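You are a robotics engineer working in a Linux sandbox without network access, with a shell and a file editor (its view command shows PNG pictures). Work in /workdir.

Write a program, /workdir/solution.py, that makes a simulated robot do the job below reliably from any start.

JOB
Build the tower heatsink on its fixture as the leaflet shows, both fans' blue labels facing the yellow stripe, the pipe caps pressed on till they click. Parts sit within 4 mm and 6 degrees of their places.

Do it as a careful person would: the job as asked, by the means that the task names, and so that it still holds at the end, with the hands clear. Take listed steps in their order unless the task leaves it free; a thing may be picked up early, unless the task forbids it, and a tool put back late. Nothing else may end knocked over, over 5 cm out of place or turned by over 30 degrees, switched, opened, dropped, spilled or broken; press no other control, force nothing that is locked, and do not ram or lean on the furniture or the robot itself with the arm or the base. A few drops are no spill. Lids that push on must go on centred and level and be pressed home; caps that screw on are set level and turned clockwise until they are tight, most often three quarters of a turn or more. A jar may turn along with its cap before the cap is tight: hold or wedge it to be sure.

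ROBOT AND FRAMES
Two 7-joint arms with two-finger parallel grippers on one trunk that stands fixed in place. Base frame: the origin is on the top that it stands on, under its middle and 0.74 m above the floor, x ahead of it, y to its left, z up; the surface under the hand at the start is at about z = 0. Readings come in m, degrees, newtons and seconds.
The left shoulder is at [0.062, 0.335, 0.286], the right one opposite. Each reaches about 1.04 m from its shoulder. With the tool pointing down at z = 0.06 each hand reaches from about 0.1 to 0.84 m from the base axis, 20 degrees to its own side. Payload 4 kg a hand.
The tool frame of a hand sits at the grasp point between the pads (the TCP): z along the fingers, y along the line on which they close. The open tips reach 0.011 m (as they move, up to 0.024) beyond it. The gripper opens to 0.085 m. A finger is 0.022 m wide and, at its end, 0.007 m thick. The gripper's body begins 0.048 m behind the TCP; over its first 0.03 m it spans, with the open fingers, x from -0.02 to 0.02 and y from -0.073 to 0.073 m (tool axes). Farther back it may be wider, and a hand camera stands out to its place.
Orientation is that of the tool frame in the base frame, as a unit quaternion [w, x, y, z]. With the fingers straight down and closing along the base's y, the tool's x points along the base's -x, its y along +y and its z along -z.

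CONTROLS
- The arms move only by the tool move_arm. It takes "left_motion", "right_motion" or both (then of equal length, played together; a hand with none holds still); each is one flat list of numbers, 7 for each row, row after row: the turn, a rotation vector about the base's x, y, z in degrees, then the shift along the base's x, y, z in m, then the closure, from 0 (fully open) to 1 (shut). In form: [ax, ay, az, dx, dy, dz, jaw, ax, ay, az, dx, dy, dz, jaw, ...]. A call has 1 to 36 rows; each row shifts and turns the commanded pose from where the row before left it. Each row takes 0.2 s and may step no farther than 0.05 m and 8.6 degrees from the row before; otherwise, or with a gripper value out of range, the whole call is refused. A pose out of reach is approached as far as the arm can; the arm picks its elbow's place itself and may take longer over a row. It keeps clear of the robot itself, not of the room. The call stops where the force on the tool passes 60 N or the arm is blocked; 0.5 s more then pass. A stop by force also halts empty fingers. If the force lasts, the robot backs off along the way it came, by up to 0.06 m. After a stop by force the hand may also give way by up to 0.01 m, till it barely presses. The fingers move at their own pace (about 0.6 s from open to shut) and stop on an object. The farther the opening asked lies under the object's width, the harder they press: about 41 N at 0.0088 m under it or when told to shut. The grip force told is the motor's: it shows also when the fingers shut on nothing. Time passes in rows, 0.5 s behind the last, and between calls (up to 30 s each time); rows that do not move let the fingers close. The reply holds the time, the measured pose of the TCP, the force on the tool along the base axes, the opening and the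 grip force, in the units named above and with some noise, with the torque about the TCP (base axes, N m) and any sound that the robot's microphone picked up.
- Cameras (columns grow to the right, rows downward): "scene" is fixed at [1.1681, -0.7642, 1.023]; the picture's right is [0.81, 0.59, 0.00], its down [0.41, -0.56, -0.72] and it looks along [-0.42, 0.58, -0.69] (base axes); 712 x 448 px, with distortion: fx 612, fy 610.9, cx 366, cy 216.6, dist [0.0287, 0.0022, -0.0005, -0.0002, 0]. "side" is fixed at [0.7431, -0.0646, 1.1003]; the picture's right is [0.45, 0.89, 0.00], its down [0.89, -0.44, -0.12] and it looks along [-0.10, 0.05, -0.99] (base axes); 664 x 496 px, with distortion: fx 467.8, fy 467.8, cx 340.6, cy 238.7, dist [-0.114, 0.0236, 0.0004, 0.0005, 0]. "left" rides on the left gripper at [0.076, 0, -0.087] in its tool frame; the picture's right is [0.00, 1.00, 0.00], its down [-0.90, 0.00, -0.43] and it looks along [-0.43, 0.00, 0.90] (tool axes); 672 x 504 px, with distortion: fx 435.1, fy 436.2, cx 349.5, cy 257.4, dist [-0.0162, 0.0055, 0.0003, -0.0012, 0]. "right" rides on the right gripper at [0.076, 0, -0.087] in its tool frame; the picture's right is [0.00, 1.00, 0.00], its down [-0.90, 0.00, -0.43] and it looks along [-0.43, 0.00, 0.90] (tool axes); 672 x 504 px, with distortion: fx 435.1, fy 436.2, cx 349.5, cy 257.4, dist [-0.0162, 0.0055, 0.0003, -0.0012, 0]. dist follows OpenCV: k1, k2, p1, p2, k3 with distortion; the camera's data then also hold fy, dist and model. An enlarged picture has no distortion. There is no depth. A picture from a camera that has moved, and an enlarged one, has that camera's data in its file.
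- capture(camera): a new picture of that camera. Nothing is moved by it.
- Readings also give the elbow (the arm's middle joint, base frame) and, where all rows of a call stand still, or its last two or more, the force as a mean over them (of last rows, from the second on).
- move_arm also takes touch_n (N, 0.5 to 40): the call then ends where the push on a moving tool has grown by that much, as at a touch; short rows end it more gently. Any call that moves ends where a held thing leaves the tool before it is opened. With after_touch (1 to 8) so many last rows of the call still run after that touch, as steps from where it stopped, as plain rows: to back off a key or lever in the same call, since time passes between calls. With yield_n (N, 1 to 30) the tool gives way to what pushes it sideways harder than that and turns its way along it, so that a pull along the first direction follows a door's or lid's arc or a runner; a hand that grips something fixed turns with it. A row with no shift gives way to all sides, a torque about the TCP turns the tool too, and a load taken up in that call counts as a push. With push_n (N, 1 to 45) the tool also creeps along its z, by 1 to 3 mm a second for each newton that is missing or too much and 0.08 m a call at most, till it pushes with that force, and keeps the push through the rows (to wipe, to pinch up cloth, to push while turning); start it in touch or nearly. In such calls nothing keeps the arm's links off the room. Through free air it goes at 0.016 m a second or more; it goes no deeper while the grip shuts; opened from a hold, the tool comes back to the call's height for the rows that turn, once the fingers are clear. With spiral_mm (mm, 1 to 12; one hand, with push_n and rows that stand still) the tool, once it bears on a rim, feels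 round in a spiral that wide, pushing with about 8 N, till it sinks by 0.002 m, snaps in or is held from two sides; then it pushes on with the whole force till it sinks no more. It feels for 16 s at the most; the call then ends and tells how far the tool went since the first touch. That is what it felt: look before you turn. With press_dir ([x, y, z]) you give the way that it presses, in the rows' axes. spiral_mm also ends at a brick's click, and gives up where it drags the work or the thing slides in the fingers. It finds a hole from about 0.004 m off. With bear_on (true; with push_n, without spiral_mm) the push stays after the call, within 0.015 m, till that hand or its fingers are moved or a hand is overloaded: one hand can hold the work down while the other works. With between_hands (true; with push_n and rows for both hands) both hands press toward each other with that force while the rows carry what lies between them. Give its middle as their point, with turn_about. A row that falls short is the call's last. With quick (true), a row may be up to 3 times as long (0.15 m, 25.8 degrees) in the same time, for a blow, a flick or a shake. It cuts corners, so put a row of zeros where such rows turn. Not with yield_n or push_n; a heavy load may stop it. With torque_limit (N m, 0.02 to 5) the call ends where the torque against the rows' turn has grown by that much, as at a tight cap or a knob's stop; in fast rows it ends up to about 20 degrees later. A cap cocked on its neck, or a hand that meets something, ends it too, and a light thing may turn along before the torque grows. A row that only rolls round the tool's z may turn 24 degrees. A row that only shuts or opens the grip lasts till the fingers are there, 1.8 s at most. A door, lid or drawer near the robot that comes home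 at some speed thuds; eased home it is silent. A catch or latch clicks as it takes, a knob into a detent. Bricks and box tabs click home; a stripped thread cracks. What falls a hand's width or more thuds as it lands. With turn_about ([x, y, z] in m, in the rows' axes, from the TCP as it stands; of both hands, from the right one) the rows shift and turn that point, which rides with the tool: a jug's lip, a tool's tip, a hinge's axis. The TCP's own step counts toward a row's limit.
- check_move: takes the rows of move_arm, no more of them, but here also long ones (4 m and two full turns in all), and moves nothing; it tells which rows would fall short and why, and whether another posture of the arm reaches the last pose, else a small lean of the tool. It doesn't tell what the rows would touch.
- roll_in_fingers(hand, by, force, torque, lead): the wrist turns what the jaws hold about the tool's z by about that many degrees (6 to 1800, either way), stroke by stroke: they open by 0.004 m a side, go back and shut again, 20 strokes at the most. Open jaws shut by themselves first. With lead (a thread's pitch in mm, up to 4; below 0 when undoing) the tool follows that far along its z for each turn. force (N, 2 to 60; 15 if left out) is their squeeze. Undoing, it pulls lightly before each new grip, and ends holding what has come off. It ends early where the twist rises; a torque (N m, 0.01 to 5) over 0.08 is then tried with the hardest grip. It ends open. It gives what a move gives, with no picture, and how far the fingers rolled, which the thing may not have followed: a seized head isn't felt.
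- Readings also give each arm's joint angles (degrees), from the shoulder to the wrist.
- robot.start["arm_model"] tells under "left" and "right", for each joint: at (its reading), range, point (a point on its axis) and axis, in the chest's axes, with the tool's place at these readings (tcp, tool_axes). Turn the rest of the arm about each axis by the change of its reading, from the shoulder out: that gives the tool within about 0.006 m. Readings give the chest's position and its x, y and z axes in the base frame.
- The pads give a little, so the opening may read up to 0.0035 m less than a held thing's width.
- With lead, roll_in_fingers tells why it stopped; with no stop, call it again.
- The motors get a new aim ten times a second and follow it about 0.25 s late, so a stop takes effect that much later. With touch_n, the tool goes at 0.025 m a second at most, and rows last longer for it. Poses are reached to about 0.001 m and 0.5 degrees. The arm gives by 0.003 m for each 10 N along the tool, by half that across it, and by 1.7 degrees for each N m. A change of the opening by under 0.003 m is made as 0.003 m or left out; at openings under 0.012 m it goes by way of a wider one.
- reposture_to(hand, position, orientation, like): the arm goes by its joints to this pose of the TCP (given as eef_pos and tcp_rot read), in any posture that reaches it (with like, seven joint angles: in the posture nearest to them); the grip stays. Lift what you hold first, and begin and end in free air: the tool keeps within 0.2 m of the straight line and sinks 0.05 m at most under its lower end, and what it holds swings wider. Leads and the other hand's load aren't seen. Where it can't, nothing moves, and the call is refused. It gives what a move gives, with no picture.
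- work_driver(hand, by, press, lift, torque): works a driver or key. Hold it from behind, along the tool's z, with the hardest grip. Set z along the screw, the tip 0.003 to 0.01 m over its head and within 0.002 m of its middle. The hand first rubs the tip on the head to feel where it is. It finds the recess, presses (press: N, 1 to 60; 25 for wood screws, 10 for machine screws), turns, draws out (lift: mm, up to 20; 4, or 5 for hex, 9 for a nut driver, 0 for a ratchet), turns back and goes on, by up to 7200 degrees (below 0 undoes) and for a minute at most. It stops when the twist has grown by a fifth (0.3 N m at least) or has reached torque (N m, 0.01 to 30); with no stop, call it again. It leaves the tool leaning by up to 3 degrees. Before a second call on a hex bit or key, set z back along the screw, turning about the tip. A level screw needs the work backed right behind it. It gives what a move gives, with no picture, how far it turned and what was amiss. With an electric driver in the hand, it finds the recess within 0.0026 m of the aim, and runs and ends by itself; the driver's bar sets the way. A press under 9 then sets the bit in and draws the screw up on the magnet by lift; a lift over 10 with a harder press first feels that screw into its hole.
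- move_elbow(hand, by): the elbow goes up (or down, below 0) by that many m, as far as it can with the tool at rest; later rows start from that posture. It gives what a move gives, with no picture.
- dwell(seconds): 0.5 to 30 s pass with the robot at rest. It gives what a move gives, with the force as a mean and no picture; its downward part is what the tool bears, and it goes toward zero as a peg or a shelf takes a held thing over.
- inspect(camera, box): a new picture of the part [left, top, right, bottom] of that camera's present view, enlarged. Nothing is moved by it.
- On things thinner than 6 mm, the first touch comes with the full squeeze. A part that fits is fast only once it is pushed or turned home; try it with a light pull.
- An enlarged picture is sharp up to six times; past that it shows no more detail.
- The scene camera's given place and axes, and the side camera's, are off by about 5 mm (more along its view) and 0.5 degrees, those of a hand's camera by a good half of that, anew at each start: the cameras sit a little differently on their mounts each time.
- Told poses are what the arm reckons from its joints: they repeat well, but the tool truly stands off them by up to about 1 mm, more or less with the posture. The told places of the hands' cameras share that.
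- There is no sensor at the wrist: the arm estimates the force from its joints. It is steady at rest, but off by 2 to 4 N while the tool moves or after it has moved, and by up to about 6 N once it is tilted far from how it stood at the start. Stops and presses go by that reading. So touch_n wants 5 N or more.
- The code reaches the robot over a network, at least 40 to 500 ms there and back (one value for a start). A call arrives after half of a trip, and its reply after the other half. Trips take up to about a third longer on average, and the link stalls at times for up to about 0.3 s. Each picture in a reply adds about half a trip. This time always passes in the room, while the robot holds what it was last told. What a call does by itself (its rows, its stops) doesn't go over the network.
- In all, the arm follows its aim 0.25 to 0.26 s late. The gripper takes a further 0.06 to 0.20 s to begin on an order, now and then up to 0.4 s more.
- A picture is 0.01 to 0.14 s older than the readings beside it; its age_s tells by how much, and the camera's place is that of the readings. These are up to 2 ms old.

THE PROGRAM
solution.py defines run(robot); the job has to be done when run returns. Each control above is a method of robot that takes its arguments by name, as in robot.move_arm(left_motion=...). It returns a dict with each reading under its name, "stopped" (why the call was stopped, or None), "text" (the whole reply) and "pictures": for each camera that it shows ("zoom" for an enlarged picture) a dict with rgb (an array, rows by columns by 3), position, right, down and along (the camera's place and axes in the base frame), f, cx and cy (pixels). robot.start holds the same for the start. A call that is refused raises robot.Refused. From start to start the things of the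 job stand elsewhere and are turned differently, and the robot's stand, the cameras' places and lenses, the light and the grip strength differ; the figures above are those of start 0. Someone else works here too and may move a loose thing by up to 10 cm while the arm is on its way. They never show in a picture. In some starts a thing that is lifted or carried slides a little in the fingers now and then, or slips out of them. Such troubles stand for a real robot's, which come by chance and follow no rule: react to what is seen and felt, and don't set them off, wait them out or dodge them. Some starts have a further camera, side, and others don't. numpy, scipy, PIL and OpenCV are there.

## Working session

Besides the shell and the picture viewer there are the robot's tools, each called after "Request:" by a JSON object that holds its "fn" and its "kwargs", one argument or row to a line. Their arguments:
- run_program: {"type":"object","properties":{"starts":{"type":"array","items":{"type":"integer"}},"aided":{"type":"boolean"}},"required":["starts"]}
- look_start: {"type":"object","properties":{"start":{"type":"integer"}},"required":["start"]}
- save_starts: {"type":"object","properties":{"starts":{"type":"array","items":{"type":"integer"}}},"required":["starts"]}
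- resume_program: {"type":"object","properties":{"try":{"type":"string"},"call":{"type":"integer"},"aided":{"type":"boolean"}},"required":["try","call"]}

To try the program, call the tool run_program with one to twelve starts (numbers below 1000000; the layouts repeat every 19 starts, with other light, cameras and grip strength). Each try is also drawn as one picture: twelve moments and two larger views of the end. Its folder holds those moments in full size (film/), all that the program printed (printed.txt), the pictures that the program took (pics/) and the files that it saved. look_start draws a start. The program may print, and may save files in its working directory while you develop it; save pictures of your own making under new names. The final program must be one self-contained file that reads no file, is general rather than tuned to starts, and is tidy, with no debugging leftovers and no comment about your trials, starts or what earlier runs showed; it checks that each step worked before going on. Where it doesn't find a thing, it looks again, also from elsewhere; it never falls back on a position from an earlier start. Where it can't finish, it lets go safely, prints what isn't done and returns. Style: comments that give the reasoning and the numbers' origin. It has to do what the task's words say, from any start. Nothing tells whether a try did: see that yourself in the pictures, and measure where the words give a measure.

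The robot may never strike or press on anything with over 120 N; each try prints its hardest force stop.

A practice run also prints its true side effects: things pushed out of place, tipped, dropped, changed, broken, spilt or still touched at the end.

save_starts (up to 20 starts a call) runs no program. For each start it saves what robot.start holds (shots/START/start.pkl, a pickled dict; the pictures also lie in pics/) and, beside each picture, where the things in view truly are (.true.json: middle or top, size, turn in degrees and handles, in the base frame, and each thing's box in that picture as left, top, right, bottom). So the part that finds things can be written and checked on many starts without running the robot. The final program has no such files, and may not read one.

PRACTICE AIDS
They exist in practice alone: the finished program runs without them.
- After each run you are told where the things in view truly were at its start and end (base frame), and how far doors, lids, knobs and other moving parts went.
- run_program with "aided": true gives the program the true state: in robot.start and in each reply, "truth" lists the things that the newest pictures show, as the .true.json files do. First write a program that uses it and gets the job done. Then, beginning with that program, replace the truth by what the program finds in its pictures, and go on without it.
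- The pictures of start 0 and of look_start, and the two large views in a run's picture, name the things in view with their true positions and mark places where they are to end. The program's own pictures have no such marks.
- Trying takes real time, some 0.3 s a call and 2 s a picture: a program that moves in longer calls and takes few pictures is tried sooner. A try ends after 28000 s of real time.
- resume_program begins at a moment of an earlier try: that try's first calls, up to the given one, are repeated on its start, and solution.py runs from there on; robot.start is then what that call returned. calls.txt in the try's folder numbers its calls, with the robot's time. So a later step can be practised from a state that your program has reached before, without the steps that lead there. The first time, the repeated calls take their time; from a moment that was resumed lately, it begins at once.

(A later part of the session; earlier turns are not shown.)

```bash
cd /workdir; cat dev/p4_parts.py
```

```text
# ------------------------------------------------------------------ the parts
# A part's frame has its origin in the middle of its top, y along its row of holes and z up; a
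# fan's x points out of its label.  The sizes (mm) were measured on the parts.

HOLES = (33, 11, -11, -33)
MAT = 0.006             # the top of the two mats that the parts are laid out on
RAILS = 0.014           # the top of the two rails that hold the thin bracket off its mat


def holes(radius=4.4):
    return [ring([0, y, 0], radius) for y in HOLES]


def pipe_tip(eye):
    return [ring([0, 0, 0], 1.05, 16)] + (flanks(eye, (-7, 4), (-0.5, 1.5), 0.8) or [arc(eye, -7, 4, -1, 32)])


def standing_pipe(eye):
    """Its foot is left out, being sunk in the rack or the base."""
    return joined(pipe_tip(eye) + flanks(eye, (-90, 4), (-8, 4), 5))


def whole_pipe(eye):
    return joined(pipe_tip(eye) + flanks(eye, (-149, 4), (-8, 4), 5) + [arc(eye, -151, 3.9, 1, 40)])


def pipe_side(eye):
    """A lying pipe, as far as it looks copper: its rim mirrors the ground."""
    tip = joined(flanks(eye, (-7, 3.7), (-0.3, 1.4), 0.8) + [arc(eye, 0.2, 1, 1, 12)])[:2]
    return joined([tip, *flanks(eye, (-149, 3.7), (-8, 3.7), 5), arc(eye, -152, 3.5, 1, 40)])


def quarters(radius):
    return list(zip(*(np.split(v, 4) for v in ring([0, 0, 0], radius, 40))))


CAP_TOP = quarters(6.55)                        # its side mirrors the ground
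CAP_FROM_AFAR = fixed_outline(quarters(6.9))    # glare spreads the top by about a third of a pixel


def whole_cap(eye):
    return joined(CAP_TOP + [arc(eye, -21, 7.7, 1, 32)])


def cap_side(eye):
    """A lying cap.  Its closed end is chamfered, and the other one shows the bore."""
    top = ring([0, 0, 0], 6.55, 40) if eye[2] > 0.03 else arc(eye, 0, 6.55, 1, 40)
    bore = [ring([0, 0, -21], 4.3, 24), arc(eye, -21, 7.7, -1, 40)] if eye[2] < -0.05 else []
    return joined(flanks(eye, (-20, 7.8), (-2, 7.8), 1.5) + [top, arc(eye, -2, 7.8, 1, 40), arc(eye, -21, 7.7, 1, 40)] + bore)


def on_face(side, y, z, radius, count):
    """A circle on one of a fan's two faces."""
    points, tangents = (v[:, [2, 0, 1]] for v in ring([y, z, side * 12.5], radius, count))
    return points, tangents


FAN_TOP = ([segment([s * 12.5, -33, 0], [s * 12.5, 33, 0]) for s in (-1, 1)]
           + [segment([-11, s * 39.8, -4.3], [11, s * 39.8, -4.3], 1.5) for s in (-1, 1)])


def fan_outline(eye):
    if abs(eye[0]) < 0.03:
        return joined(FAN_TOP)
    side = np.sign(eye[0])
    return joined(FAN_TOP + [segment([side * 12.5, s * 40, -8], [side * 12.5, s * 40, -68]) for s in (-1, 1)]
                  + [on_face(side, 0, -40, 15, 32)] + [on_face(side, s * 34.6, -5.4, 2.2, 8) for s in (-1, 1)])


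def is_blue(colour):
    r, g, b = np.moveaxis(colour, -1, 0)
    return (b > 1.6 * r) & (b > 1.25 * g)


def shows_label(view, fan):
    """Whether the face on the fan's +x side is the one with the label.  That is blue all over,
    while the hub on the other face has only a blue ring."""
    spots = np.concatenate([on_face(1, 0, -40, radius, 12)[0] for radius in (2, 4, 6, 8, 10)])
    return is_blue(view.colour(view.project(apply(fan, spots)))).mean() > 0.8


def copper(colours):
    """0 to 1: how much redder than blue a colour is.  All else on the bench is grey, green or blue."""
    r, g, b = np.moveaxis(colours, -1, 0)
    return np.clip(4 * np.minimum(r - b, 2 * (r - 0.8 * g)) / (r + b + 20), 0, 1)


class Grip:
    """A way to hold a part.  width: the part between the pads; spare: further opening to get round
    it; depth: fingertips below its frame; offset: fingertips from its middle toward the hand's own
    end; across: and to one side; short: how much sooner they may touch the ground (all mm); lean: of
    the hand toward that end (degrees).
    A grip with `then` only serves to set the part down so that it can be taken better.  For that the
    hand leans outward by the first angle, with its camera turned from the top by the second."""

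    def __init__(self, width, spare, depth, offset=0, lean=0, across=0, short=None, then=None):
        self.width, self.opening, self.depth = width * MM, (width + spare) * MM, depth * MM
        self.tips = np.array([offset, across, -depth]) * MM
        self.short = (short or max(1.5, 0.3 * depth)) * MM
        self.lean, self.then = lean, then

    def tool(self, yaw):
        """The tool's pose in the part's frame."""
        R = attitude(yaw, self.lean)
        return pose(turn(Z * yaw) @ self.tips - R[:, 2] * tip_reach(self.width), R)


def shifting(width, spare, depth, *offsets, short=None):
    """Upright grips that move a part, as it is, to where there is more room."""
    return [Grip(width, spare, depth, offset, short=short, then=(0, 0)) for offset in (0, *offsets)]


class Kind:
    """A sort of part, standing upright.
    half: half its size in x and y; height: from its foot to its top (mm);
    seat: its top above the fixture's top once it is built in (the lowest one of its sort; mm);
    sure: the least support and weakest line at which a fit counts as this part;
    rim, bores: its edges; the pipes hide the bores once it is built in;
    outline, in_hand: outlines to use instead while it stands loose and while it is held;
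    shade: a test of its top's colour, given the greys of the picture, of the ground round it and of its holes;
    stray: how far it may be from where a picture from high above puts it, as `slack` in Fit."""

    def __init__(self, name, half, height, seat, grips, sure, rim=(), bores=(), outline=None, in_hand=None,
                 shade=None, stray=(7, 7, 12, 8, 12, 4)):
        self.name, self.grips, self.sure, self.shade, self.stray = name, grips, sure, shade, np.array(stray)
        self.outline = outline or fixed_outline([*rim, *bores])
        self.held_outline = in_hand or self.outline
        self.rim_outline = fixed_outline(rim) if rim else outline
        self.half, self.height, self.seat = np.array(half) * MM, height * MM, seat * MM
        self.round = half[0] == half[1] < 10
        self.standing, self.upright, self.fallen = self, np.eye(4), []

    def after_a_fall(self, half, height, grips, sure, upright=np.eye(4), outline=None, **more):
        """The same part resting on another side, with a frame of its own that has z up.  `upright` is
        the standing part's frame in that one, needed where it is built in without being set down."""
        state = Kind(self.name, half, height, 0, grips, sure, outline=outline and laid(outline, upright), **more)
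        state.standing, state.upright = self, upright
        self.fallen.append(state)
        return state

    def looks_right(self, view, T):
        spots = np.array([[x, y, 0] for x in (-0.6, 0.6) for y in (-0.55, 0, 0.55)]) * [*self.half, 0]
        spots[:, 0] = np.clip(spots[:, 0], -0.01, 0.01)
        around = view.colour_at(T, ring([0, 0, 0], 1.35 * self.half[1] / MM)[0]).mean(1)
        top = np.median(view.colour_at(T, spots), 0)
        inside = view.colour_at(T, np.outer(HOLES, Y) * MM).mean()
        return self.shade is None or self.shade(top, view.grey, np.percentile(around, 60), inside)

    def matches(self, fit, share=1.0):
        return fit.support >= share * self.sure[0] and fit.weakest >= share * self.sure[1]


# The pipes stand up to 128 mm above a part's seat, but the palm is only 71 mm behind the fingertips.
# So the low parts are held near one end with the hand leaning outward, which lets it take them all
# the way down.  The depths keep the pads' lower corners off what lies beneath.  Further grips are
# for when a neighbour is in a finger's way, or the bracket has left its rails.
UPRIGHT = (6, 6, 12, 0, 0, 0)
BASE = Kind("base block", (19, 42), 24, 24, [Grip(38, 16, 15), Grip(38, 8, 10, 22), Grip(38, 8, 10, -22)], (0.7, 0.3),
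            sides(19, 42), holes(4.1), shade=lambda top, grey, *_: top[0] > 1.1 * top[2] or top.min() > 1.2 * grey)
PIPE = Kind("heat pipe", (4, 4), 152, 156, [Grip(8, 20, 36)], (0.6, 0.3),
            outline=standing_pipe, in_hand=whole_pipe, stray=UPRIGHT)
BRACKET = Kind("spring bracket", (19, 64), 3, 27,
               [Grip(38, 14, 3, 44, 38), *shifting(38, 14, 3.5, 30, -30, short=2)], (0.6, 0.2),
               sides(19, 64, corner=10) + [ring([0, y, 11], 4.7) for y in (-58, 58)], holes())
CRADLE = Kind("fan cradle", (52, 52), 27, 54, [Grip(44, 10, 2.5, 21, 35), *shifting(44, 10, 12, 20, -20)], (0.62, 0.0),
              sides(22, 52)[:2] + sides(22, 52, corner=3)[2:]
              + [segment([s * 52, -44, 3], [s * 52, 44, 3], 4) for s in (-1, 1)], holes(),
              shade=lambda top, grey, *_: top.mean() < 1.15 * grey and not is_blue(top))
FIN = Kind("fin pack", (22, 52), 14, 68, [Grip(44, 10, 7.5, 36, 22), *shifting(44, 10, 8, 38, -38)], (0.7, 0.3),
           sides(22, 52), holes(4.3), shade=lambda top, grey, *_: top.mean() > 0.95 * grey and not is_blue(top))
FAN = Kind("fan", (12.5, 40), 80, 124, [Grip(80, 5, 25)], (0.55, 0.0), FAN_TOP, outline=fan_outline,
           shade=lambda top, grey, *_: top.mean() < 1.4 * grey and not is_blue(top))
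COVER = Kind("top cover", (52, 52), 18, 136, [Grip(36, 16, 6), *shifting(36, 10, 6, 30, -30)], (0.7, 0.3),
             sides(18, 50, corner=8), holes(), shade=lambda top, *_: is_blue(top))
CAP = Kind("pipe cap", (8, 8), 21, 159, [Grip(15.6, 14, 14)], (0.8, 0.6), CAP_TOP, in_hand=whole_cap,
           shade=lambda top, grey, around, _: top.mean() > 1.08 * around, stray=UPRIGHT)

# A lying pipe, cap or fan is taken with the hand leaning toward its top end.  Once the part is turned
# upright, the hand then points a little downward, clear of the bench and with its camera on top.
LYING_PIPE = PIPE.after_a_fall(
    (4, 76), 4, [Grip(8, 16, 2.6, -16, -15, short=3), *shifting(8, 16, 5, 45, short=3)], (0.54, 0.5),
    pose(Y * 0.076, turn(X * -90)), pipe_side, rim=sides(3.7, 74)[:2], stray=(6, 18, 12, 9, 0, 3))
LYING_CAP = CAP.after_a_fall(
    (7.8, 10.5), 7.8, [Grip(15.6, 12, 2.5, -3.5, -20, short=2), *shifting(15.6, 12, 5, short=3)], (0.7, 0.4),
    pose(Y * 0.0105, turn(X * -90)), cap_side, rim=sides(7.8, 10.5), shade=CAP.shade, stray=(6, 6, 10, 4, 0, 10))
LYING_FAN = FAN.after_a_fall(
    (40, 40), 25, [Grip(80, 5, 16, -15, -20, then=(70, 0)), *shifting(80, 5, 12)], (0.6, 0.2),
    rim=sides(40, 40, corner=6) + [ring([0, 0, 0], 15, 32)],
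    bores=[ring([x, y, 0], 2.2, 8) for x in (-34.6, 34.6) for y in (-34.6, 34.6)], stray=(7, 7, 10, 10, 10, 4))

# The others are stood on the bench leaning past their balance, and tip onto the right side when let
# go: by 50 degrees from an edge, and by 55 + 62 degrees from upside down.  The cover is too wide for
# the fingers and is then pinched by one of its lips, which are 3 mm thick and 6 mm high.
TIP, FLIP = (50, 90), (62, 180)
FIN.after_a_fall((7, 52), 44, [Grip(14, 14, 14, offset, then=TIP) for offset in (0, 25)], (0.65, 0.4),
                 rim=sides(7, 51.6), shade=lambda top, *_: top.max() < 1.25 * top.min(), stray=(7, 7, 6, 1, 1, 4))
BASE.after_a_fall((12, 42), 38, [Grip(24, 14, 10, then=TIP)], (0.82, 0.6), rim=sides(12, 41.5), shade=BASE.shade)
BASE.after_a_fall((19, 42), 24, [Grip(38, 12, 8, 22, 55, then=FLIP)], (0.8, 0.5), rim=sides(19, 42),
                  shade=lambda top, grey, _, inside: min(top.mean(), inside) > max(grey, 0.8 * top.mean()))
BRACKET.after_a_fall((19, 64), 14, [Grip(38, 14, 2, 44, 55, then=FLIP)], (0.7, 0.3),
                     rim=sides(19, 64, corner=10), bores=holes())
COVER.after_a_fall((52, 52), 12, [Grip(3, 14, -8, 30, 55, across, then=FLIP) for across in (-50, 50)], (0.7, 0.3),
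                   rim=sides(52, 52, corner=7)[2:] + sides(50.5, 46, 6)[:2], bores=holes(), shade=CRADLE.shade)
CAP.after_a_fall((8, 8), 21, [Grip(15.6, 14, 9, then=(60, 0))], (0.8, 0.6),
                 rim=quarters(7.6) + quarters(4.3), stray=UPRIGHT)

HALF_TURN = flat_pose([0, 0, 0], 180)
SOFT = (3.0, 2.0, 1.7)      # reaches for the soft edges of a lying pipe's colour


# ------------------------------------------------------------------ finding parts

def pipe_candidates(view, ground):
    """Places where a copper streak rises from that height as a standing pipe would."""
    points, _, seen = view.plan(ground, 2 * MM)
    redness = ndimage.gaussian_filter(copper(view.rgb), 1.5)
    score = np.zeros(seen.shape)
    heights = np.arange(0.036, 0.152, 0.008)
    for z in heights:
        pixels = view.project(points + z * Z)
        score += ndimage.map_coordinates(redness, [pixels[..., 1], pixels[..., 0]], order=1) / len(heights)
    peaks = np.argwhere((score == ndimage.maximum_filter(score, 15)) & (score > 0.5))
    return [pose(points[cell] + PIPE.height * Z) for cell in sorted(map(tuple, peaks), key=lambda c: -score[c])]


def fit_near(kind, view, guess, span, outline=None):
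    """Fits a part within `span` mm of the guess, at about its height and slant."""
    outline, frame = outline or kind.outline, pose(guess[:3, 3])
    if kind.round:          # their edges are small and close together, so the search has to be fine
        near = ranked([view], outline, variations(guess, frame, x=(span, 0.4), y=(span, 0.4)), 0.3 * MM)[0]
        return Fit([view], outline, near, [3, 3, 0, 0, 0, 0], reaches=(0.7, 0.5))
    if kind is LYING_PIPE:
        return Fit([view.only_copper()], kind.rim_outline, guess, [2, 0, 0, 0, 0, 2], guess, SOFT)
    near = ranked([view], outline, variations(guess, frame, x=(span, 1), y=(span, 1), rz=(span / 2, 1)))[0]
    return Fit([view], outline, near, [3, 3, 1.5, 0.3, 0.3, 3])


def lying_pipe_candidates(view, ground):
    """Poses along which the picture is copper, with the share of the length that is."""
    view, axis = view.only_copper(), segment([0, -82, 0], [0, 82, 0])[0]
    guesses = scan(view, LYING_PIPE.rim_outline, ground + LYING_PIPE.height, np.arange(0, 180, 1.5), 0.15)[:30]
    guesses = [slid for T in guesses for slid in variations(T, T, y=(60, 4))]       # its flanks do not fix it lengthwise
    shares = [np.average(view.colour_at(T, axis)[:, 0] > 25, weights=0.2 - np.abs(axis[:, 1])) for T in guesses]
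    return [(share, T) for share, T in zip(shares, guesses) if share > 0.55]


def find(kind, view, ground, allowed):
    """Parts of this kind that rest at that height, in a picture from high above: how well each fits, and
    its pose.  A level one that is in full sight gets over 0.62, one that is askew still about 0.4."""
    if kind is LYING_PIPE:
        found, apart = sorted(lying_pipe_candidates(view, ground), key=lambda pair: -pair[0]), 0.075
        found = [(share, T) for share, T in found if allowed(T)]
    else:
        outline = CAP_FROM_AFAR if kind is CAP else kind.outline
        if kind is PIPE:
            guesses = pipe_candidates(view, ground)
        else:
            yaws = [0] if kind.round else np.arange(0, 180, 3)
            guesses = scan(view, kind.rim_outline if kind is LYING_CAP else outline, ground + kind.height, yaws, 0.25)
        guesses = [T for T in guesses[:150] if kind.looks_right(view, T) and allowed(T)]
        fits = [fit_near(kind, view, T, 4, outline) for T in guesses[:12]]
        fits.sort(key=lambda fit: -fit.support - 0.3 * fit.weakest)
        for fit in fits[:4]: log("survey", kind.name, kind.half / MM, six(fit.pose), quality(fit))  # dev
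        found, apart = [(fit.support, fit.pose) for fit in fits if fit.support > 0.38], 1.8 * kind.half[0]
    kept = []
    for support, T in found:
        if all(np.linalg.norm(T[:2, 3] - other[:2, 3]) > apart for _, other in kept):
            kept.append((support, T))
    return kept


def fit_askew(kind, views, guess):
    """Fits a part that has come to rest near the guess, maybe at another height or on a slant.
    It takes pictures from several sides, for one alone tells little of either."""
    reaches = (1.2, 0.7, 0.5) if kind.half[0] < 0.01 else (3.0, 2.0, 1.0, 0.5)
    if kind is LYING_PIPE:
        views, reaches = [view.only_copper() for view in views], SOFT
    starts = [home_in(views, kind.outline, guess, kind.stray)]
    if kind in (LYING_PIPE, LYING_CAP):         # either end may be the top
        starts.append(home_in(views, kind.outline, starts[0] @ HALF_TURN, kind.stray * [0.3, 0.7, 0.3, 0.3, 0, 0.3]))
    fits = [Fit(views, kind.outline, T, np.minimum(kind.stray, 5), T, reaches) for T in starts]
    for fit in fits:        # the arm's reckoning errs differently in each posture, so each picture judges by itself
        alone = [Fit([view], kind.outline, fit.pose, [0.7, 0.7, 0, 0, 0, 0], reaches=reaches[-2:]) for view in views]
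        fit.support, fit.weakest = np.mean([(one.support, one.weakest) for one in alone], 0)
    return max(fits, key=lambda fit: fit.support)


def way_out(views, pipe):
    """The shift that draws a lying pipe out from under the rim of the cradle or the cover, if it lies there."""
    axis = np.arange(-0.07, 0.071, 0.005)[:, None] * Y
    bare = np.median([view.only_copper().colour_at(pipe, axis)[:, 0] for view in views], 0) > 25
    hidden = 0.005 * (bare.argmax() - bare[::-1].argmax())
    return pipe[:3, 1] * (hidden + 0.025 * np.sign(hidden)) * (abs(hidden) > 0.007)
```

```bash
cd /workdir; cat dev/p3_fixture.py dev/p5_hand.py
```

```text
# ------------------------------------------------------------------ the fixture

FIXTURE_TOP = 0.018
FIXTURE = fixed_outline(sides(69.3, 79.3) + [segment([57.3, -75, 0], [57.3, 75, 0])] * 2)
STRIPE = segment([63, -70, 0], [63, 70, 0], 10)[0]
SOCKETS = np.array([[x * 25.3, y * 31.5, 6.0] for x in (-1, 1) for y in (-1, 1)]) * MM


def find_fixture(view):
    """The fixture's pose to a few mm: the middle of its top, x toward the yellow stripe."""
    for guess in scan(view, FIXTURE, FIXTURE_TOP, np.arange(0, 180, 2), 0.2)[:5]:
        for T in (guess, guess @ flat_pose([0, 0, 0], 180)):
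            r, g, b = np.median(view.colour(view.project(apply(T, STRIPE))), 0)
            if b < 0.7 * min(r, g) and r > 0.8 * g:
                return Fit([view], FIXTURE, T, [5, 5, 0, 0, 0, 3], reaches=(4.0, 2.0)).pose
    return None


def find_sockets(view, guess):
    """The dark hex sockets of the four locator screws, as pixels; None unless all four are clear."""
    radius = 0.85 * MM / view.pixel_size(guess[:3, 3])
    grey = view.rgb.mean(-1)
    darkness = ndimage.gaussian_filter(ndimage.grey_closing(grey, size=int(3 * radius) | 1) - grey, radius / 2)
    poses = variations(guess, guess, x=(9, 0.5), y=(9, 0.5), z=(6, 3), rz=(2, 0.5))
    points = SOCKETS @ poses[:, :3, :3].transpose(0, 2, 1) + poses[:, None, :3, 3]
    pixels = view.project(points)
    found = ndimage.map_coordinates(darkness, [pixels[..., 1], pixels[..., 0]], order=1)
    best = np.argmax(np.log(found + 1).sum(1))
    if found[best].min() < 8 or not view.sees(points[best]).all():
        return None
    centres = []
    for centre in pixels[best]:
        for _ in range(4):
            near = np.round(centre) + np.mgrid[-12:13, -12:13].reshape(2, -1).T
            level, away = view.colour(near).mean(-1), np.linalg.norm(near - centre, axis=1) / radius
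            dark, light = level[away < 1.7].min(), np.median(level[(away > 1.7) & (away < 2.3)])
            weight = np.maximum(0.3 * dark + 0.7 * light - level, 0) * (away < 1.7) + 1e-9
            centre = weight @ near / weight.sum()
        centres.append(centre)
    return np.array(centres)


def calibrate(sightings, guess):
    """Where the camera truly sits on the hand, from the sockets as seen in several postures.
    Gives that correction, the fixture's pose as this arm reckons it, and the misfit in mm."""
    def unknowns(v):
        return pose(v[:3] * MM, turn(v[3:6])), guess @ flat_pose(v[6:9] * MM, v[9])

    def misfit(v):
        mount, fixture = unknowns(v)
        points, errors = apply(fixture, SOCKETS), []
        for view, pixels in sightings:
            view.pose = view.tool @ CAMERA @ mount
            errors.append((view.project(points) - pixels) * view.pixel_size(points)[:, None] / MM)
        return np.ravel(errors)

    # Sockets are seen to 0.15 mm; the mount is good to 3 mm and 0.4 degrees, the height to 1 mm.
    spread = np.array([3, 3, 3, 0.4, 0.4, 0.4, 20, 20, 1, 5])
    v = optimize.least_squares(lambda v: np.concatenate([misfit(v) / 0.15, v / spread]), np.zeros(10), loss="soft_l1", f_scale=2).x
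    return (*unknowns(v), np.sqrt(np.mean(misfit(v) ** 2)))


# ------------------------------------------------------------------ moving a hand

CROSSING = 0.195        # the tallest things, the tower's pipes, end at 0.174 m; all crosses above this


class Trouble(Exception):
    """Something did not work; the text tells what."""


class Setback(Trouble):
    """A trouble after which the step can be begun again."""


class Load:
    """A part in the fingers.  held: its pose in the tool's frame; origin: where it was taken from;
    hang: how far it can reach below the TCP."""

    def __init__(self, kind, grip, held, origin):
        self.kind, self.grip, self.held, self.origin = kind, grip, held, origin
        self.hang = max(np.linalg.norm(apply(held, [0, 0, -kind.height])), 0.03)


class Hand:
    def __init__(self, robot, name):
        self.robot, self.name = robot, name
        self.side = 1 if name == "left" else -1
        self.inward = 180 - 90 * self.side          # the yaw with the camera toward the bench's middle
        self.middle = 180 - 25 * self.side          # the wrist's mid-range when reaching to the fixture
        self.mount = np.eye(4)
        self.opening = OPEN
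        self.load = None
        self.clicks = 0
        self.reply = robot.start
        self.aim = self.pose                        # where the rows sent so far should have put the tool

    def reading(self, name):
        return np.array(self.reply[f"{self.name}_{name}"], float)

    @property
    def pose(self):
        return pose(self.reading("eef_pos"), Rotation.from_quat(np.roll(self.reading("tcp_rot"), -1)).as_matrix())

    @property
    def width(self):
        return float(self.reading("gripper_width"))

    def offset(self, target):
        """Distance (m) and angle (degrees) from the measured pose to a target."""
        gap = inverse(self.pose) @ target
        return np.linalg.norm(gap[:3, 3]), np.linalg.norm(turn_vector(gap[:3, :3]))

    def _rows(self, start, end, step):
        first, last = to_angles(start[:3, :3], self.middle), to_angles(end[:3, :3], self.middle)
        shift, swing = end[:3, 3] - start[:3, 3], last - first
        count = max(np.linalg.norm(shift) / (step or 0.028), (np.linalg.norm(swing[:2]) + abs(swing[2])) / 5)
        shares = np.linspace(0, 1, max(1, int(np.ceil(count))) + 1)
        if step is None:        # eased at both ends; the fastest row is 1.5 times the mean one
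            shares = shares ** 2 * (3 - 2 * shares)
        turns = [from_angles(first + swing * share) for share in shares]
        return [[*turn_vector(turns[k + 1] @ turns[k].T), *shift * (shares[k + 1] - shares[k])]
                for k in range(len(shares) - 1)]

    def move(self, *targets, opening=None, step=None, rest=1, **options):
        """Goes straight through the targets, in even rows of `step` if that is given.
        Tells whether it got through without a stop."""
        if opening is not None:
            self.opening = min(opening, OPEN)
        distance, angle = self.offset(self.aim)
        if distance > 2 * MM or angle > 1:
            self.aim = self.pose
        rows = []
        for target in targets:
            rows += self._rows(self.aim, target, step)
            self.aim = target
        rows += [[0] * 6] * rest
        for first in range(0, len(rows), 36):
            motion = [float(v) for row in rows[first:first + 36] for v in (*row, 1 - self.opening / OPEN)]
            self.reply = self.robot.move_arm(**{f"{self.name}_motion": motion}, **options)
            log_move(self, options)  # dev
            sounds = self.reply["text"].partition("heard:")[2].partition("\n")[0]
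            self.clicks += "snap" in sounds or "click" in sounds
            if self.reply["stopped"]:
                self.aim = self.pose
                break
        if self.load and (self.width < self.load.grip.width - 4 * MM or "left the tool" in str(self.reply["stopped"])):
            name, self.load = self.load.kind.name, None
            raise Setback(f"the {name} slipped out of the fingers")
        return not self.reply["stopped"]

    def go(self, *targets, **options):
        """A move through free air, which has to arrive."""
        through = self.move(*targets, **options)
        if through and self.offset(targets[-1])[0] > 0.005:       # as after a press, which leaves the aim too low
            through = self.move(targets[-1], rest=3)
        distance, angle = self.offset(targets[-1])
        if not through or distance > 0.01 or angle > 5:
            raise Setback(f"the {self.name} arm was held up ({self.reply['stopped'] or 'out of reach'})")

    def nudge(self, shift, **options):
        """Adds a shift to whatever was asked last, also under load."""
        self.aim = self.pose
        return self.move(shifted(self.aim, shift), **options)

    def settle(self, target):
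        """Goes to the target and makes up what a long move has left over.  The joints stick and slip
        by about 0.6 mm, so nothing finer is asked for, and only part of the gap is sent at a time."""
        self.go(target, rest=2)
        for _ in range(3):
            gap = target[:3, 3] - self.pose[:3, 3]
            if np.abs(gap[:2]).max() < 0.7 * MM and abs(gap[2]) < 1.2 * MM:
                break
            self.aim = shifted(target, -0.6 * gap)
            self.go(target)

    def travel(self, target, wary=False, **options):
        """Up, across above everything, and down to the target; if wary, feeling its way down."""
        shoulder = self.reading("joint angles")[:3]
        if not self.load and (abs(shoulder[0]) > 90 or shoulder[1] < -15 or abs(shoulder[2]) > 100):
            self.park()         # passing close to the shoulder has wound the arm up toward its stops
        level = CROSSING + (self.load.hang if self.load else 0.03)
        wary = wary and target[2, 3] < level
        here, over = self.pose, shifted(target, Z * max(0, level - target[2, 3]))
        way = [shifted(here, Z * max(0, level - here[2, 3])), over]
        self.go(*way, *[target] * (not wary), rest=2, **options)
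        if wary and self.feel(target, 5 * MM, 10, rest=2):
            raise Setback(f"the {self.name} hand met something on its way down")

    def reach(self, target, opening=OPEN):
        """Takes the empty hand to a pose, feeling its way once it is low; tells whether it got there."""
        try:
            distance, angle = self.offset(target)
            if distance > 0.11 or angle > 20 or target[2, 3] > CROSSING:
                self.travel(target, wary=True, opening=opening)
            else:
                self.feel(target, 5 * MM, 10, rest=2, opening=opening)
            distance, angle = self.offset(target)
            if distance < 0.01 and angle < 5 and not self.reply["stopped"]:
                return True
        except Setback as setback:
            print("Setback:", setback)
        self.withdraw(0, 0.04, step=0.01, rest=3)
        return False

    def feel(self, target, step, force=7, rest=0, **options):
        """Goes to the target in rows of `step` until it feels a touch; tells whether it felt one."""
        return not self.move(target, step=step, rest=rest, touch_n=force, **options)

    def lower(self, depth, step, force=7):
        return self.feel(shifted(self.aim, -Z * depth), step, force)

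    def rise(self, height, **options):
        self.go(shifted(self.pose, Z * height), **options)

    def withdraw(self, level, least=0.0, **options):
        """Takes the empty hand up to that level, or as near to it as the arm reaches."""
        self.move(shifted(self.pose, Z * max(least, level - self.pose[2, 3])), **options)

    def set_opening(self, opening):
        self.move(opening=opening, rest=4)

    def let_go(self):
        opening, self.load = self.load.grip.opening, None
        self.set_opening(opening)

    def park(self):
        """Aside and out of the other arm's way, elbow up and wrist in the middle of its range."""
        self.withdraw(0.35)
        self.reply = self.robot.reposture_to(
            hand=self.name, position=[0.45, 0.34 * self.side, 0.35], like=[0, 20, 0, 95, 0, 65, 0],
            orientation=[float(v) for v in np.roll(Rotation.from_matrix(attitude(180)).as_quat(), 1)])
        self.aim = self.pose

    def look(self, point=None, radius=0.0):
        """A picture of this hand's camera; with a point, enlarged to `radius` round it."""
        picture = None
        if point is not None:
            lens = self.robot.start["pictures"][self.name]
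            local = apply(inverse(self.pose @ CAMERA @ self.mount), point)
            size = np.array(lens["rgb"].shape[1::-1])
            half = size / size[1] * radius * lens["f"] / local[2]
            if np.all(2 * half < size):
                centre = np.clip(local[:2] / local[2] * lens["f"] + [lens["cx"], lens["cy"]], half, size - half)
                box = [int(v) for v in (*(centre - half), *(centre + half))]
                picture = self.robot.inspect(camera=self.name, box=box)["pictures"]["zoom"]
        if picture is None:
            picture = self.robot.capture(camera=self.name)["pictures"][self.name]
        log_picture(self, picture)  # dev
        return View(picture, self.pose[:3, 3], self.mount, self.width)

    def look_from(self, point, rotation, distance, radius=1.0, aside=0.0):
        """A picture from that far in that attitude, or from as near to there as the hand gets."""
        self.reach(facing(point + aside, rotation, distance))
        return self.look(point, radius)
```

```bash
cd /workdir; sed -n 1,260p dev/p6_job.py
```

```text
# ------------------------------------------------------------------ the job

# The leaflet's order, with each part's place (mm) beside and above the seat of its sort.  Pipes and
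# caps go in from the far end, so that the right hand always has room on its own side.
STEPS = ([(BASE, 0, 0, 0)] + [(PIPE, 0, y, 0) for y in HOLES] + [(BRACKET, 0, 0, 0), (CRADLE, 0, 0, 0)]
         + [(FIN, 0, 0, 14 * n) for n in range(5)] + [(FAN, -35, 0, 0), (FAN, 35, 0, 0), (COVER, 0, 0, 0)]
         + [(CAP, 0, y, 0) for y in HOLES])

FROM_ABOVE = attitude(180, 25)      # the camera looks straight down

# Boxes (low corner, high corner; the tower's frame) that the hand has to keep out of.
BENCH = ([-1, -1, -1], [1, 1, 0])
LEAFLET = [([-1, -0.3, 0], [-0.22 - 0.75 * z, 0.3, z]) for z in np.arange(0.02, 0.25, 0.02)]       # it leans back


class Job:
    def __init__(self, robot):
        self.left, self.right = Hand(robot, "left"), Hand(robot, "right")
        self.active = None
        self.tower = {}                         # the tower's foot on the fixture, as each arm reckons it
        self.known = defaultdict(list)          # for each kind, where loose ones were last seen
        self.done = 0                           # how many of the steps are built

    def use(self, hand):
        if self.active not in (None, hand):
            self.active.park()
        self.active = hand

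    # -------------------------------------------------------------- getting ready

    def prepare(self):
        for hand in (self.left, self.right):
            hand.set_opening(OPEN)
            hand.park()
        self.use(self.left)
        fixture = self.find_fixture(self.left)
        for hand in (self.left, self.right):
            self.use(hand)
            fixture = self.tower[hand] = self.calibrate(hand, fixture)

    def find_fixture(self, hand):
        for x, y in ((0.52, 0), (0.52, 0.2), (0.52, -0.15), (0.65, 0), (0.45, 0.08)):
            fixture = find_fixture(hand.look_from(np.array([x, y, 0]), FROM_ABOVE, 0.45))
            if fixture is not None:
                return fixture
        raise Trouble("the fixture was not found")

    def calibrate(self, hand, fixture):
        """The camera is up to 5 mm off its told place, more than any hole forgives.  Turning the
        hand over the fixture shows that error, and shifting it shows the camera's roll.
        Good pictures agree to about 0.1 mm; if they do not, all are taken again from a little aside."""
        results = []
        for aside in (0, 0.02, -0.02):
            sightings = []
            for spin, lean, shift in ((180, 0, 0), (90, 0, 0), (0, 0, 0.06), (0, 0, -0.06), (0, 36, 0), (0, 0, 0)):
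                rotation = attitude(hand.inward + spin * hand.side, lean)
                view = hand.look_from(fixture[:3, 3], rotation, 0.3, 0.055, X * (shift + aside))
                pixels = find_sockets(view, fixture)
                if pixels is not None:
                    sightings.append((view, pixels))
            if len(sightings) >= 5:
                results.append(calibrate(sightings, fixture))
                log("cal", hand.name, len(sightings), six(results[-1][0]), six(results[-1][1]), round(results[-1][2], 3))  # dev
                if results[-1][2] < 0.3:
                    break
        if results:
            hand.mount, fixture, misfit = min(results, key=lambda result: result[2])
            if misfit < 1:
                return fixture
        raise Trouble(f"the {hand.name} camera could not be calibrated on the fixture")

    # -------------------------------------------------------------- keeping clear

    def room(self, points, *more):
        """How far each point is from what has been built, and from further boxes."""
        boxes = [([0, 0, -1], [0, 0, -1]), *more]
        for kind, *place in STEPS[:self.done]:
            top = np.array(place) * MM + Z * kind.seat
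            boxes.append((top - [*kind.half, kind.height], top + [*kind.half, 0]))
        low, high = np.moveaxis(np.array(boxes), 1, 0)[:, :, None]
        points = apply(inverse(self.tower[self.active]), points)
        return np.linalg.norm(points - np.clip(points, low, high), axis=-1).min(0)

    def in_sight(self, eye, part):
        """Whether the line of sight to a part passes the tower, whose own parts are not to be taken."""
        return self.room(np.linspace(part[:3, 3], eye, 100)).min() > 0.006

    def overlap(self, tool, opening):
        """By how many mm in all the hand would cut into the tower, the bench and the leaflet."""
        balls = hand_balls(opening)
        return np.ceil(np.maximum(balls[:, 3] - self.room(apply(tool, balls[:, :3]), BENCH, *LEAFLET), 0).sum() / MM)

    # -------------------------------------------------------------- finding

    def candidates(self, kind, home, other, lost):
        """Places to try: those seen before, then what searches from ever other places turn up, beginning
        where a part was `lost`.  Gives the kind (standing or fallen), the pose, and whether it was seen clearly."""
        while self.known[kind]:
            yield kind, self.known[kind].pop(0), True
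        searches = [(home, 0, 0.29), (home, 0.06, 0.14), (home, 0, 0), (home, -0.12, 0.18), (home, -0.04, 0.42),
                    (other, 0.06, 0.2), (other, -0.08, 0.3)]
        searches = [(hand, self.tower[hand][:3, 3] + [ahead, aside * hand.side, 0]) for hand, ahead, aside in searches]
        studied = defaultdict(list)
        for hand, point in [(self.active, lost)] * (lost is not None) + searches:
            self.use(hand)
            view = hand.look_from(point * [1, 1, 0], FROM_ABOVE, 0.45)
            near = point if point is lost else None
            standing = self.sightings(kind, view, RAILS if kind is BRACKET else MAT, near)
            self.known[kind] = [T for support, T in standing if support > 0.62]
            while self.known[kind]:
                yield kind, self.known[kind].pop(0), True
            doubtful = [(kind, T) for support, T in standing if support <= 0.62][:5]
            for state in kind.fallen + [kind] * (kind is BRACKET):
                doubtful += [(state, T) for _, T in self.sightings(state, view, MAT, near)[:5]]
            for state in kind.fallen + [kind]:
                doubtful += [(state, T) for _, T in self.sightings(state, view, FIXTURE_TOP, near)[:2]]
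            doubtful = [(state, T) for state, T in doubtful
                        if all(np.linalg.norm(T[:3, 3] - before[:3, 3]) > 0.005 for before in studied[state])]
            self.use(hand)
            hand.reach(view.tool)
            for state, T in self.sift(hand, doubtful)[:4]:
                studied[state].append(T)
                yield state, T, False

    def sightings(self, kind, view, ground, near):
        """What a picture shows of this kind at that height, the clearest first and those `near` a point."""
        def allowed(part):
            on_fixture = np.linalg.norm(part[:2, 3] - self.tower[self.active][:2, 3]) < 0.11
            return (on_fixture or ground < FIXTURE_TOP) and self.in_sight(view.eye, part)

        def doubt(sighting):
            return (0 if near is None else np.linalg.norm(sighting[1][:2, 3] - near[:2])) - sighting[0]

        return sorted(find(kind, view, ground, allowed), key=doubt)

    def sift(self, hand, sightings):
        """Those sightings that an enlarged picture from the same place bears out, best first."""
        kept = []
        for kind, seen in sightings:
            view = hand.look(seen[:3, 3], kind.half[1] + 0.035)
            fit = fit_askew(kind, [view], seen)
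            log("sift", kind.name, kind.half / MM, six(seen), six(fit.pose), quality(fit), view, kind, fit)  # dev
            if fit.support > 0.75 * kind.sure[0]:
                kept.append((fit.support - kind.sure[0] + 0.3 * fit.weakest, kind, seen))
        return [sighting[1:] for sighting in sorted(kept, key=lambda sighting: -sighting[0])]

    def spot(self, kind, hand, part):
        """Looks closely where a part is thought to be, at that height.  Gives the fit and the picture."""
        view = hand.look(part[:3, 3] - Z * min(kind.height, 0.06) / 2, kind.half[1] + 0.028)
        fit = fit_near(kind, view, part, 8)
        if kind.half[0] > 0.015 and fit.support < 0.85:         # a corner may rest on a neighbour
            tilted = Fit([view], kind.outline, fit.pose, [3, 3, 3, 5, 5, 3], reaches=(3.0, 2.0, 1.0, 0.5))
            fit = tilted if tilted.support > fit.support + 0.1 else fit
        log("close", kind.name, six(fit.pose), quality(fit), view, kind, fit)  # dev
        return fit, view

    def study(self, kind, hand, seen):
        """Measures a part from up to three sides, whatever its height and slant.  Gives its pose,
        or None if there is none, and the pictures."""
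        views = []
        for spin in (0, 90, 180, 135, 45, -45):
            rotation = attitude(hand.inward + spin * hand.side, 3)
            tool = facing(seen[:3, 3], rotation, 0.32)
            if len(views) < 3 and self.in_sight((tool @ CAMERA)[:3, 3], seen) and not self.overlap(tool, OPEN):
                views.append(hand.look_from(seen[:3, 3], rotation, 0.32, kind.half[1] + 0.035))
        if len(views) < 2:
            return None, views
        fit = fit_askew(kind, views, seen)
        log("askew", kind.name, kind is not kind.standing, six(seen), len(views), six(fit.pose), quality(fit), views[0], kind, fit)  # dev
        sunk = self.tower[hand][2, 3] - FIXTURE_TOP + kind.height - fit.pose[2, 3]       # into the bench
        shade = np.mean([kind.looks_right(view, fit.pose) for view in views])       # metal glares from some sides
        if kind.matches(fit) and sunk < 0.005 and shade >= 0.5 and self.in_sight(views[0].eye, fit.pose):
            return shifted(fit.pose, Z * max(0.0, sunk)), views
        return None, views

    def label_side(self, hand, fan):
        """A fan's pose with x pointing out of its label; None if no label shows."""
        for named in sorted((fan, fan @ HALF_TURN), key=lambda T: abs(yaw_of(T))):
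            middle = apply(named, [0.0125, 0, -0.04])
            if shows_label(hand.look_from(middle, named[:3, :3] @ attitude(180, -15), 0.28, 0.06), named):
                return named
        return None

    # -------------------------------------------------------------- taking

    def holds(self, kind, hand, part):
        """Ways to take a part for which there is room, best first: its pose (named as the way
        needs it), a grip, and the tool's pose in the part's frame."""
        ways = []
        for grip in kind.grips:
            if kind.round:
                pairs = [(flat_pose(part[:3, 3], spin * hand.side), hand.inward) for spin in (0, 90, 45, -45)]
            elif kind is FAN:           # its label fixes its name, but the camera may be on either side
                pairs = [(part, yaw) for yaw in ((0, 180) if abs(wrap(yaw_of(part))) > 110 else (180, 0))]
            else:
                if kind in (LYING_PIPE, LYING_CAP):         # only the right arm can then bring it to the tower
                    pairs = [(part, 270), (part, 90)][:2 if grip.then else hand is self.right]
                else:
                    spins = range(0, 360, 90 if kind is LYING_FAN else 180)
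                    pairs = [(part @ flat_pose([0, 0, 0], spin), hand.inward) for spin in spins]
                pairs.sort(key=lambda pair: abs(wrap(yaw_of(pair[0]) + pair[1] - hand.inward)))
            ways += [(named, grip, grip.tool(yaw)) for named, yaw in pairs]
        return [(named, grip, tool) for named, grip, tool in ways if not self.overlap(named @ tool, grip.opening)]

    def take_as_seen(self, kind, hand, seen):
        """The short way, for a part that stands level on its mat; tells whether the hand now holds it."""
        ways = self.holds(kind, hand, seen)
        if not ways or np.linalg.norm(seen[:2, 3] - self.tower[hand][:2, 3]) < 0.15:
            return False
        part, grip, tool = ways[0]
        aside = X * 0.035 * kind.round      # else pipes hide each other, and a wrong height does not show
        if not hand.reach(shifted(part @ tool, Z * (grip.depth + 0.09) + aside)):
            return False
        fit, view = self.spot(kind, hand, part)
        part = fit.pose
        if not (kind.matches(fit) and kind.looks_right(view, part)):
            return False
        if kind is FAN and not (apply(inverse(part), view.eye)[0] > 0.03 and shows_label(view, part)):
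            part = self.label_side(hand, part)
        return part is not None and self.grasp(kind, hand, part, 1.5 * MM)

    def take_after_study(self, kind, hand, seen):
        """The long way, for a part that has been dropped or moved."""
        hand.withdraw(0.12, rest=0)         # before the fingers open
        part, views = self.study(kind, hand, seen)
        if kind is FAN and part is not None:
            part = self.label_side(hand, part)
        if part is None or not self.grasp(kind, hand, part, 4 * MM):
            return False
        if kind is LYING_PIPE and way_out(views, part).any():
            log("way out", way_out(views, part) / MM)  # dev
            hand.feel(shifted(hand.aim, way_out(views, part) + Z * 0.002), 3 * MM, 9)
            hand.let_go()
            raise Setback("the heat pipe had to be drawn out from under another part")
        return True

    def grasp(self, kind, hand, seen, agree):
        """Takes a part, unless a last look from just above finds it more than `agree` off or
        something is in the fingers' way at every grip."""
        for part, grip, tool in self.holds(kind, hand, seen):
            back = part[:3, 2] * (grip.depth + 0.015)
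            if not hand.reach(shifted(part @ tool, back), grip.opening):
                log("not reached", six(hand.pose), six(part @ tool))  # dev
                continue
            fit, _ = self.spot(kind, hand, part)
            again = fit.pose
            if not kind.matches(fit, 0.8) or np.linalg.norm(again[:3, 3] - part[:3, 3]) > agree:      # the fingers hide some
                return False
            hand.settle(shifted(again @ tool, back))
            if hand.feel(again @ tool, 3 * MM, 9) and hand.offset(again @ tool)[0] > grip.short:
                log("touched at pick", six(hand.pose), six(again @ tool))  # dev
                hand.go(shifted(hand.pose, back), step=5 * MM)
                continue
            self.close_on(kind, hand, again, grip, tool)
            return True
        return False

    def close_on(self, kind, hand, part, grip, tool):
```

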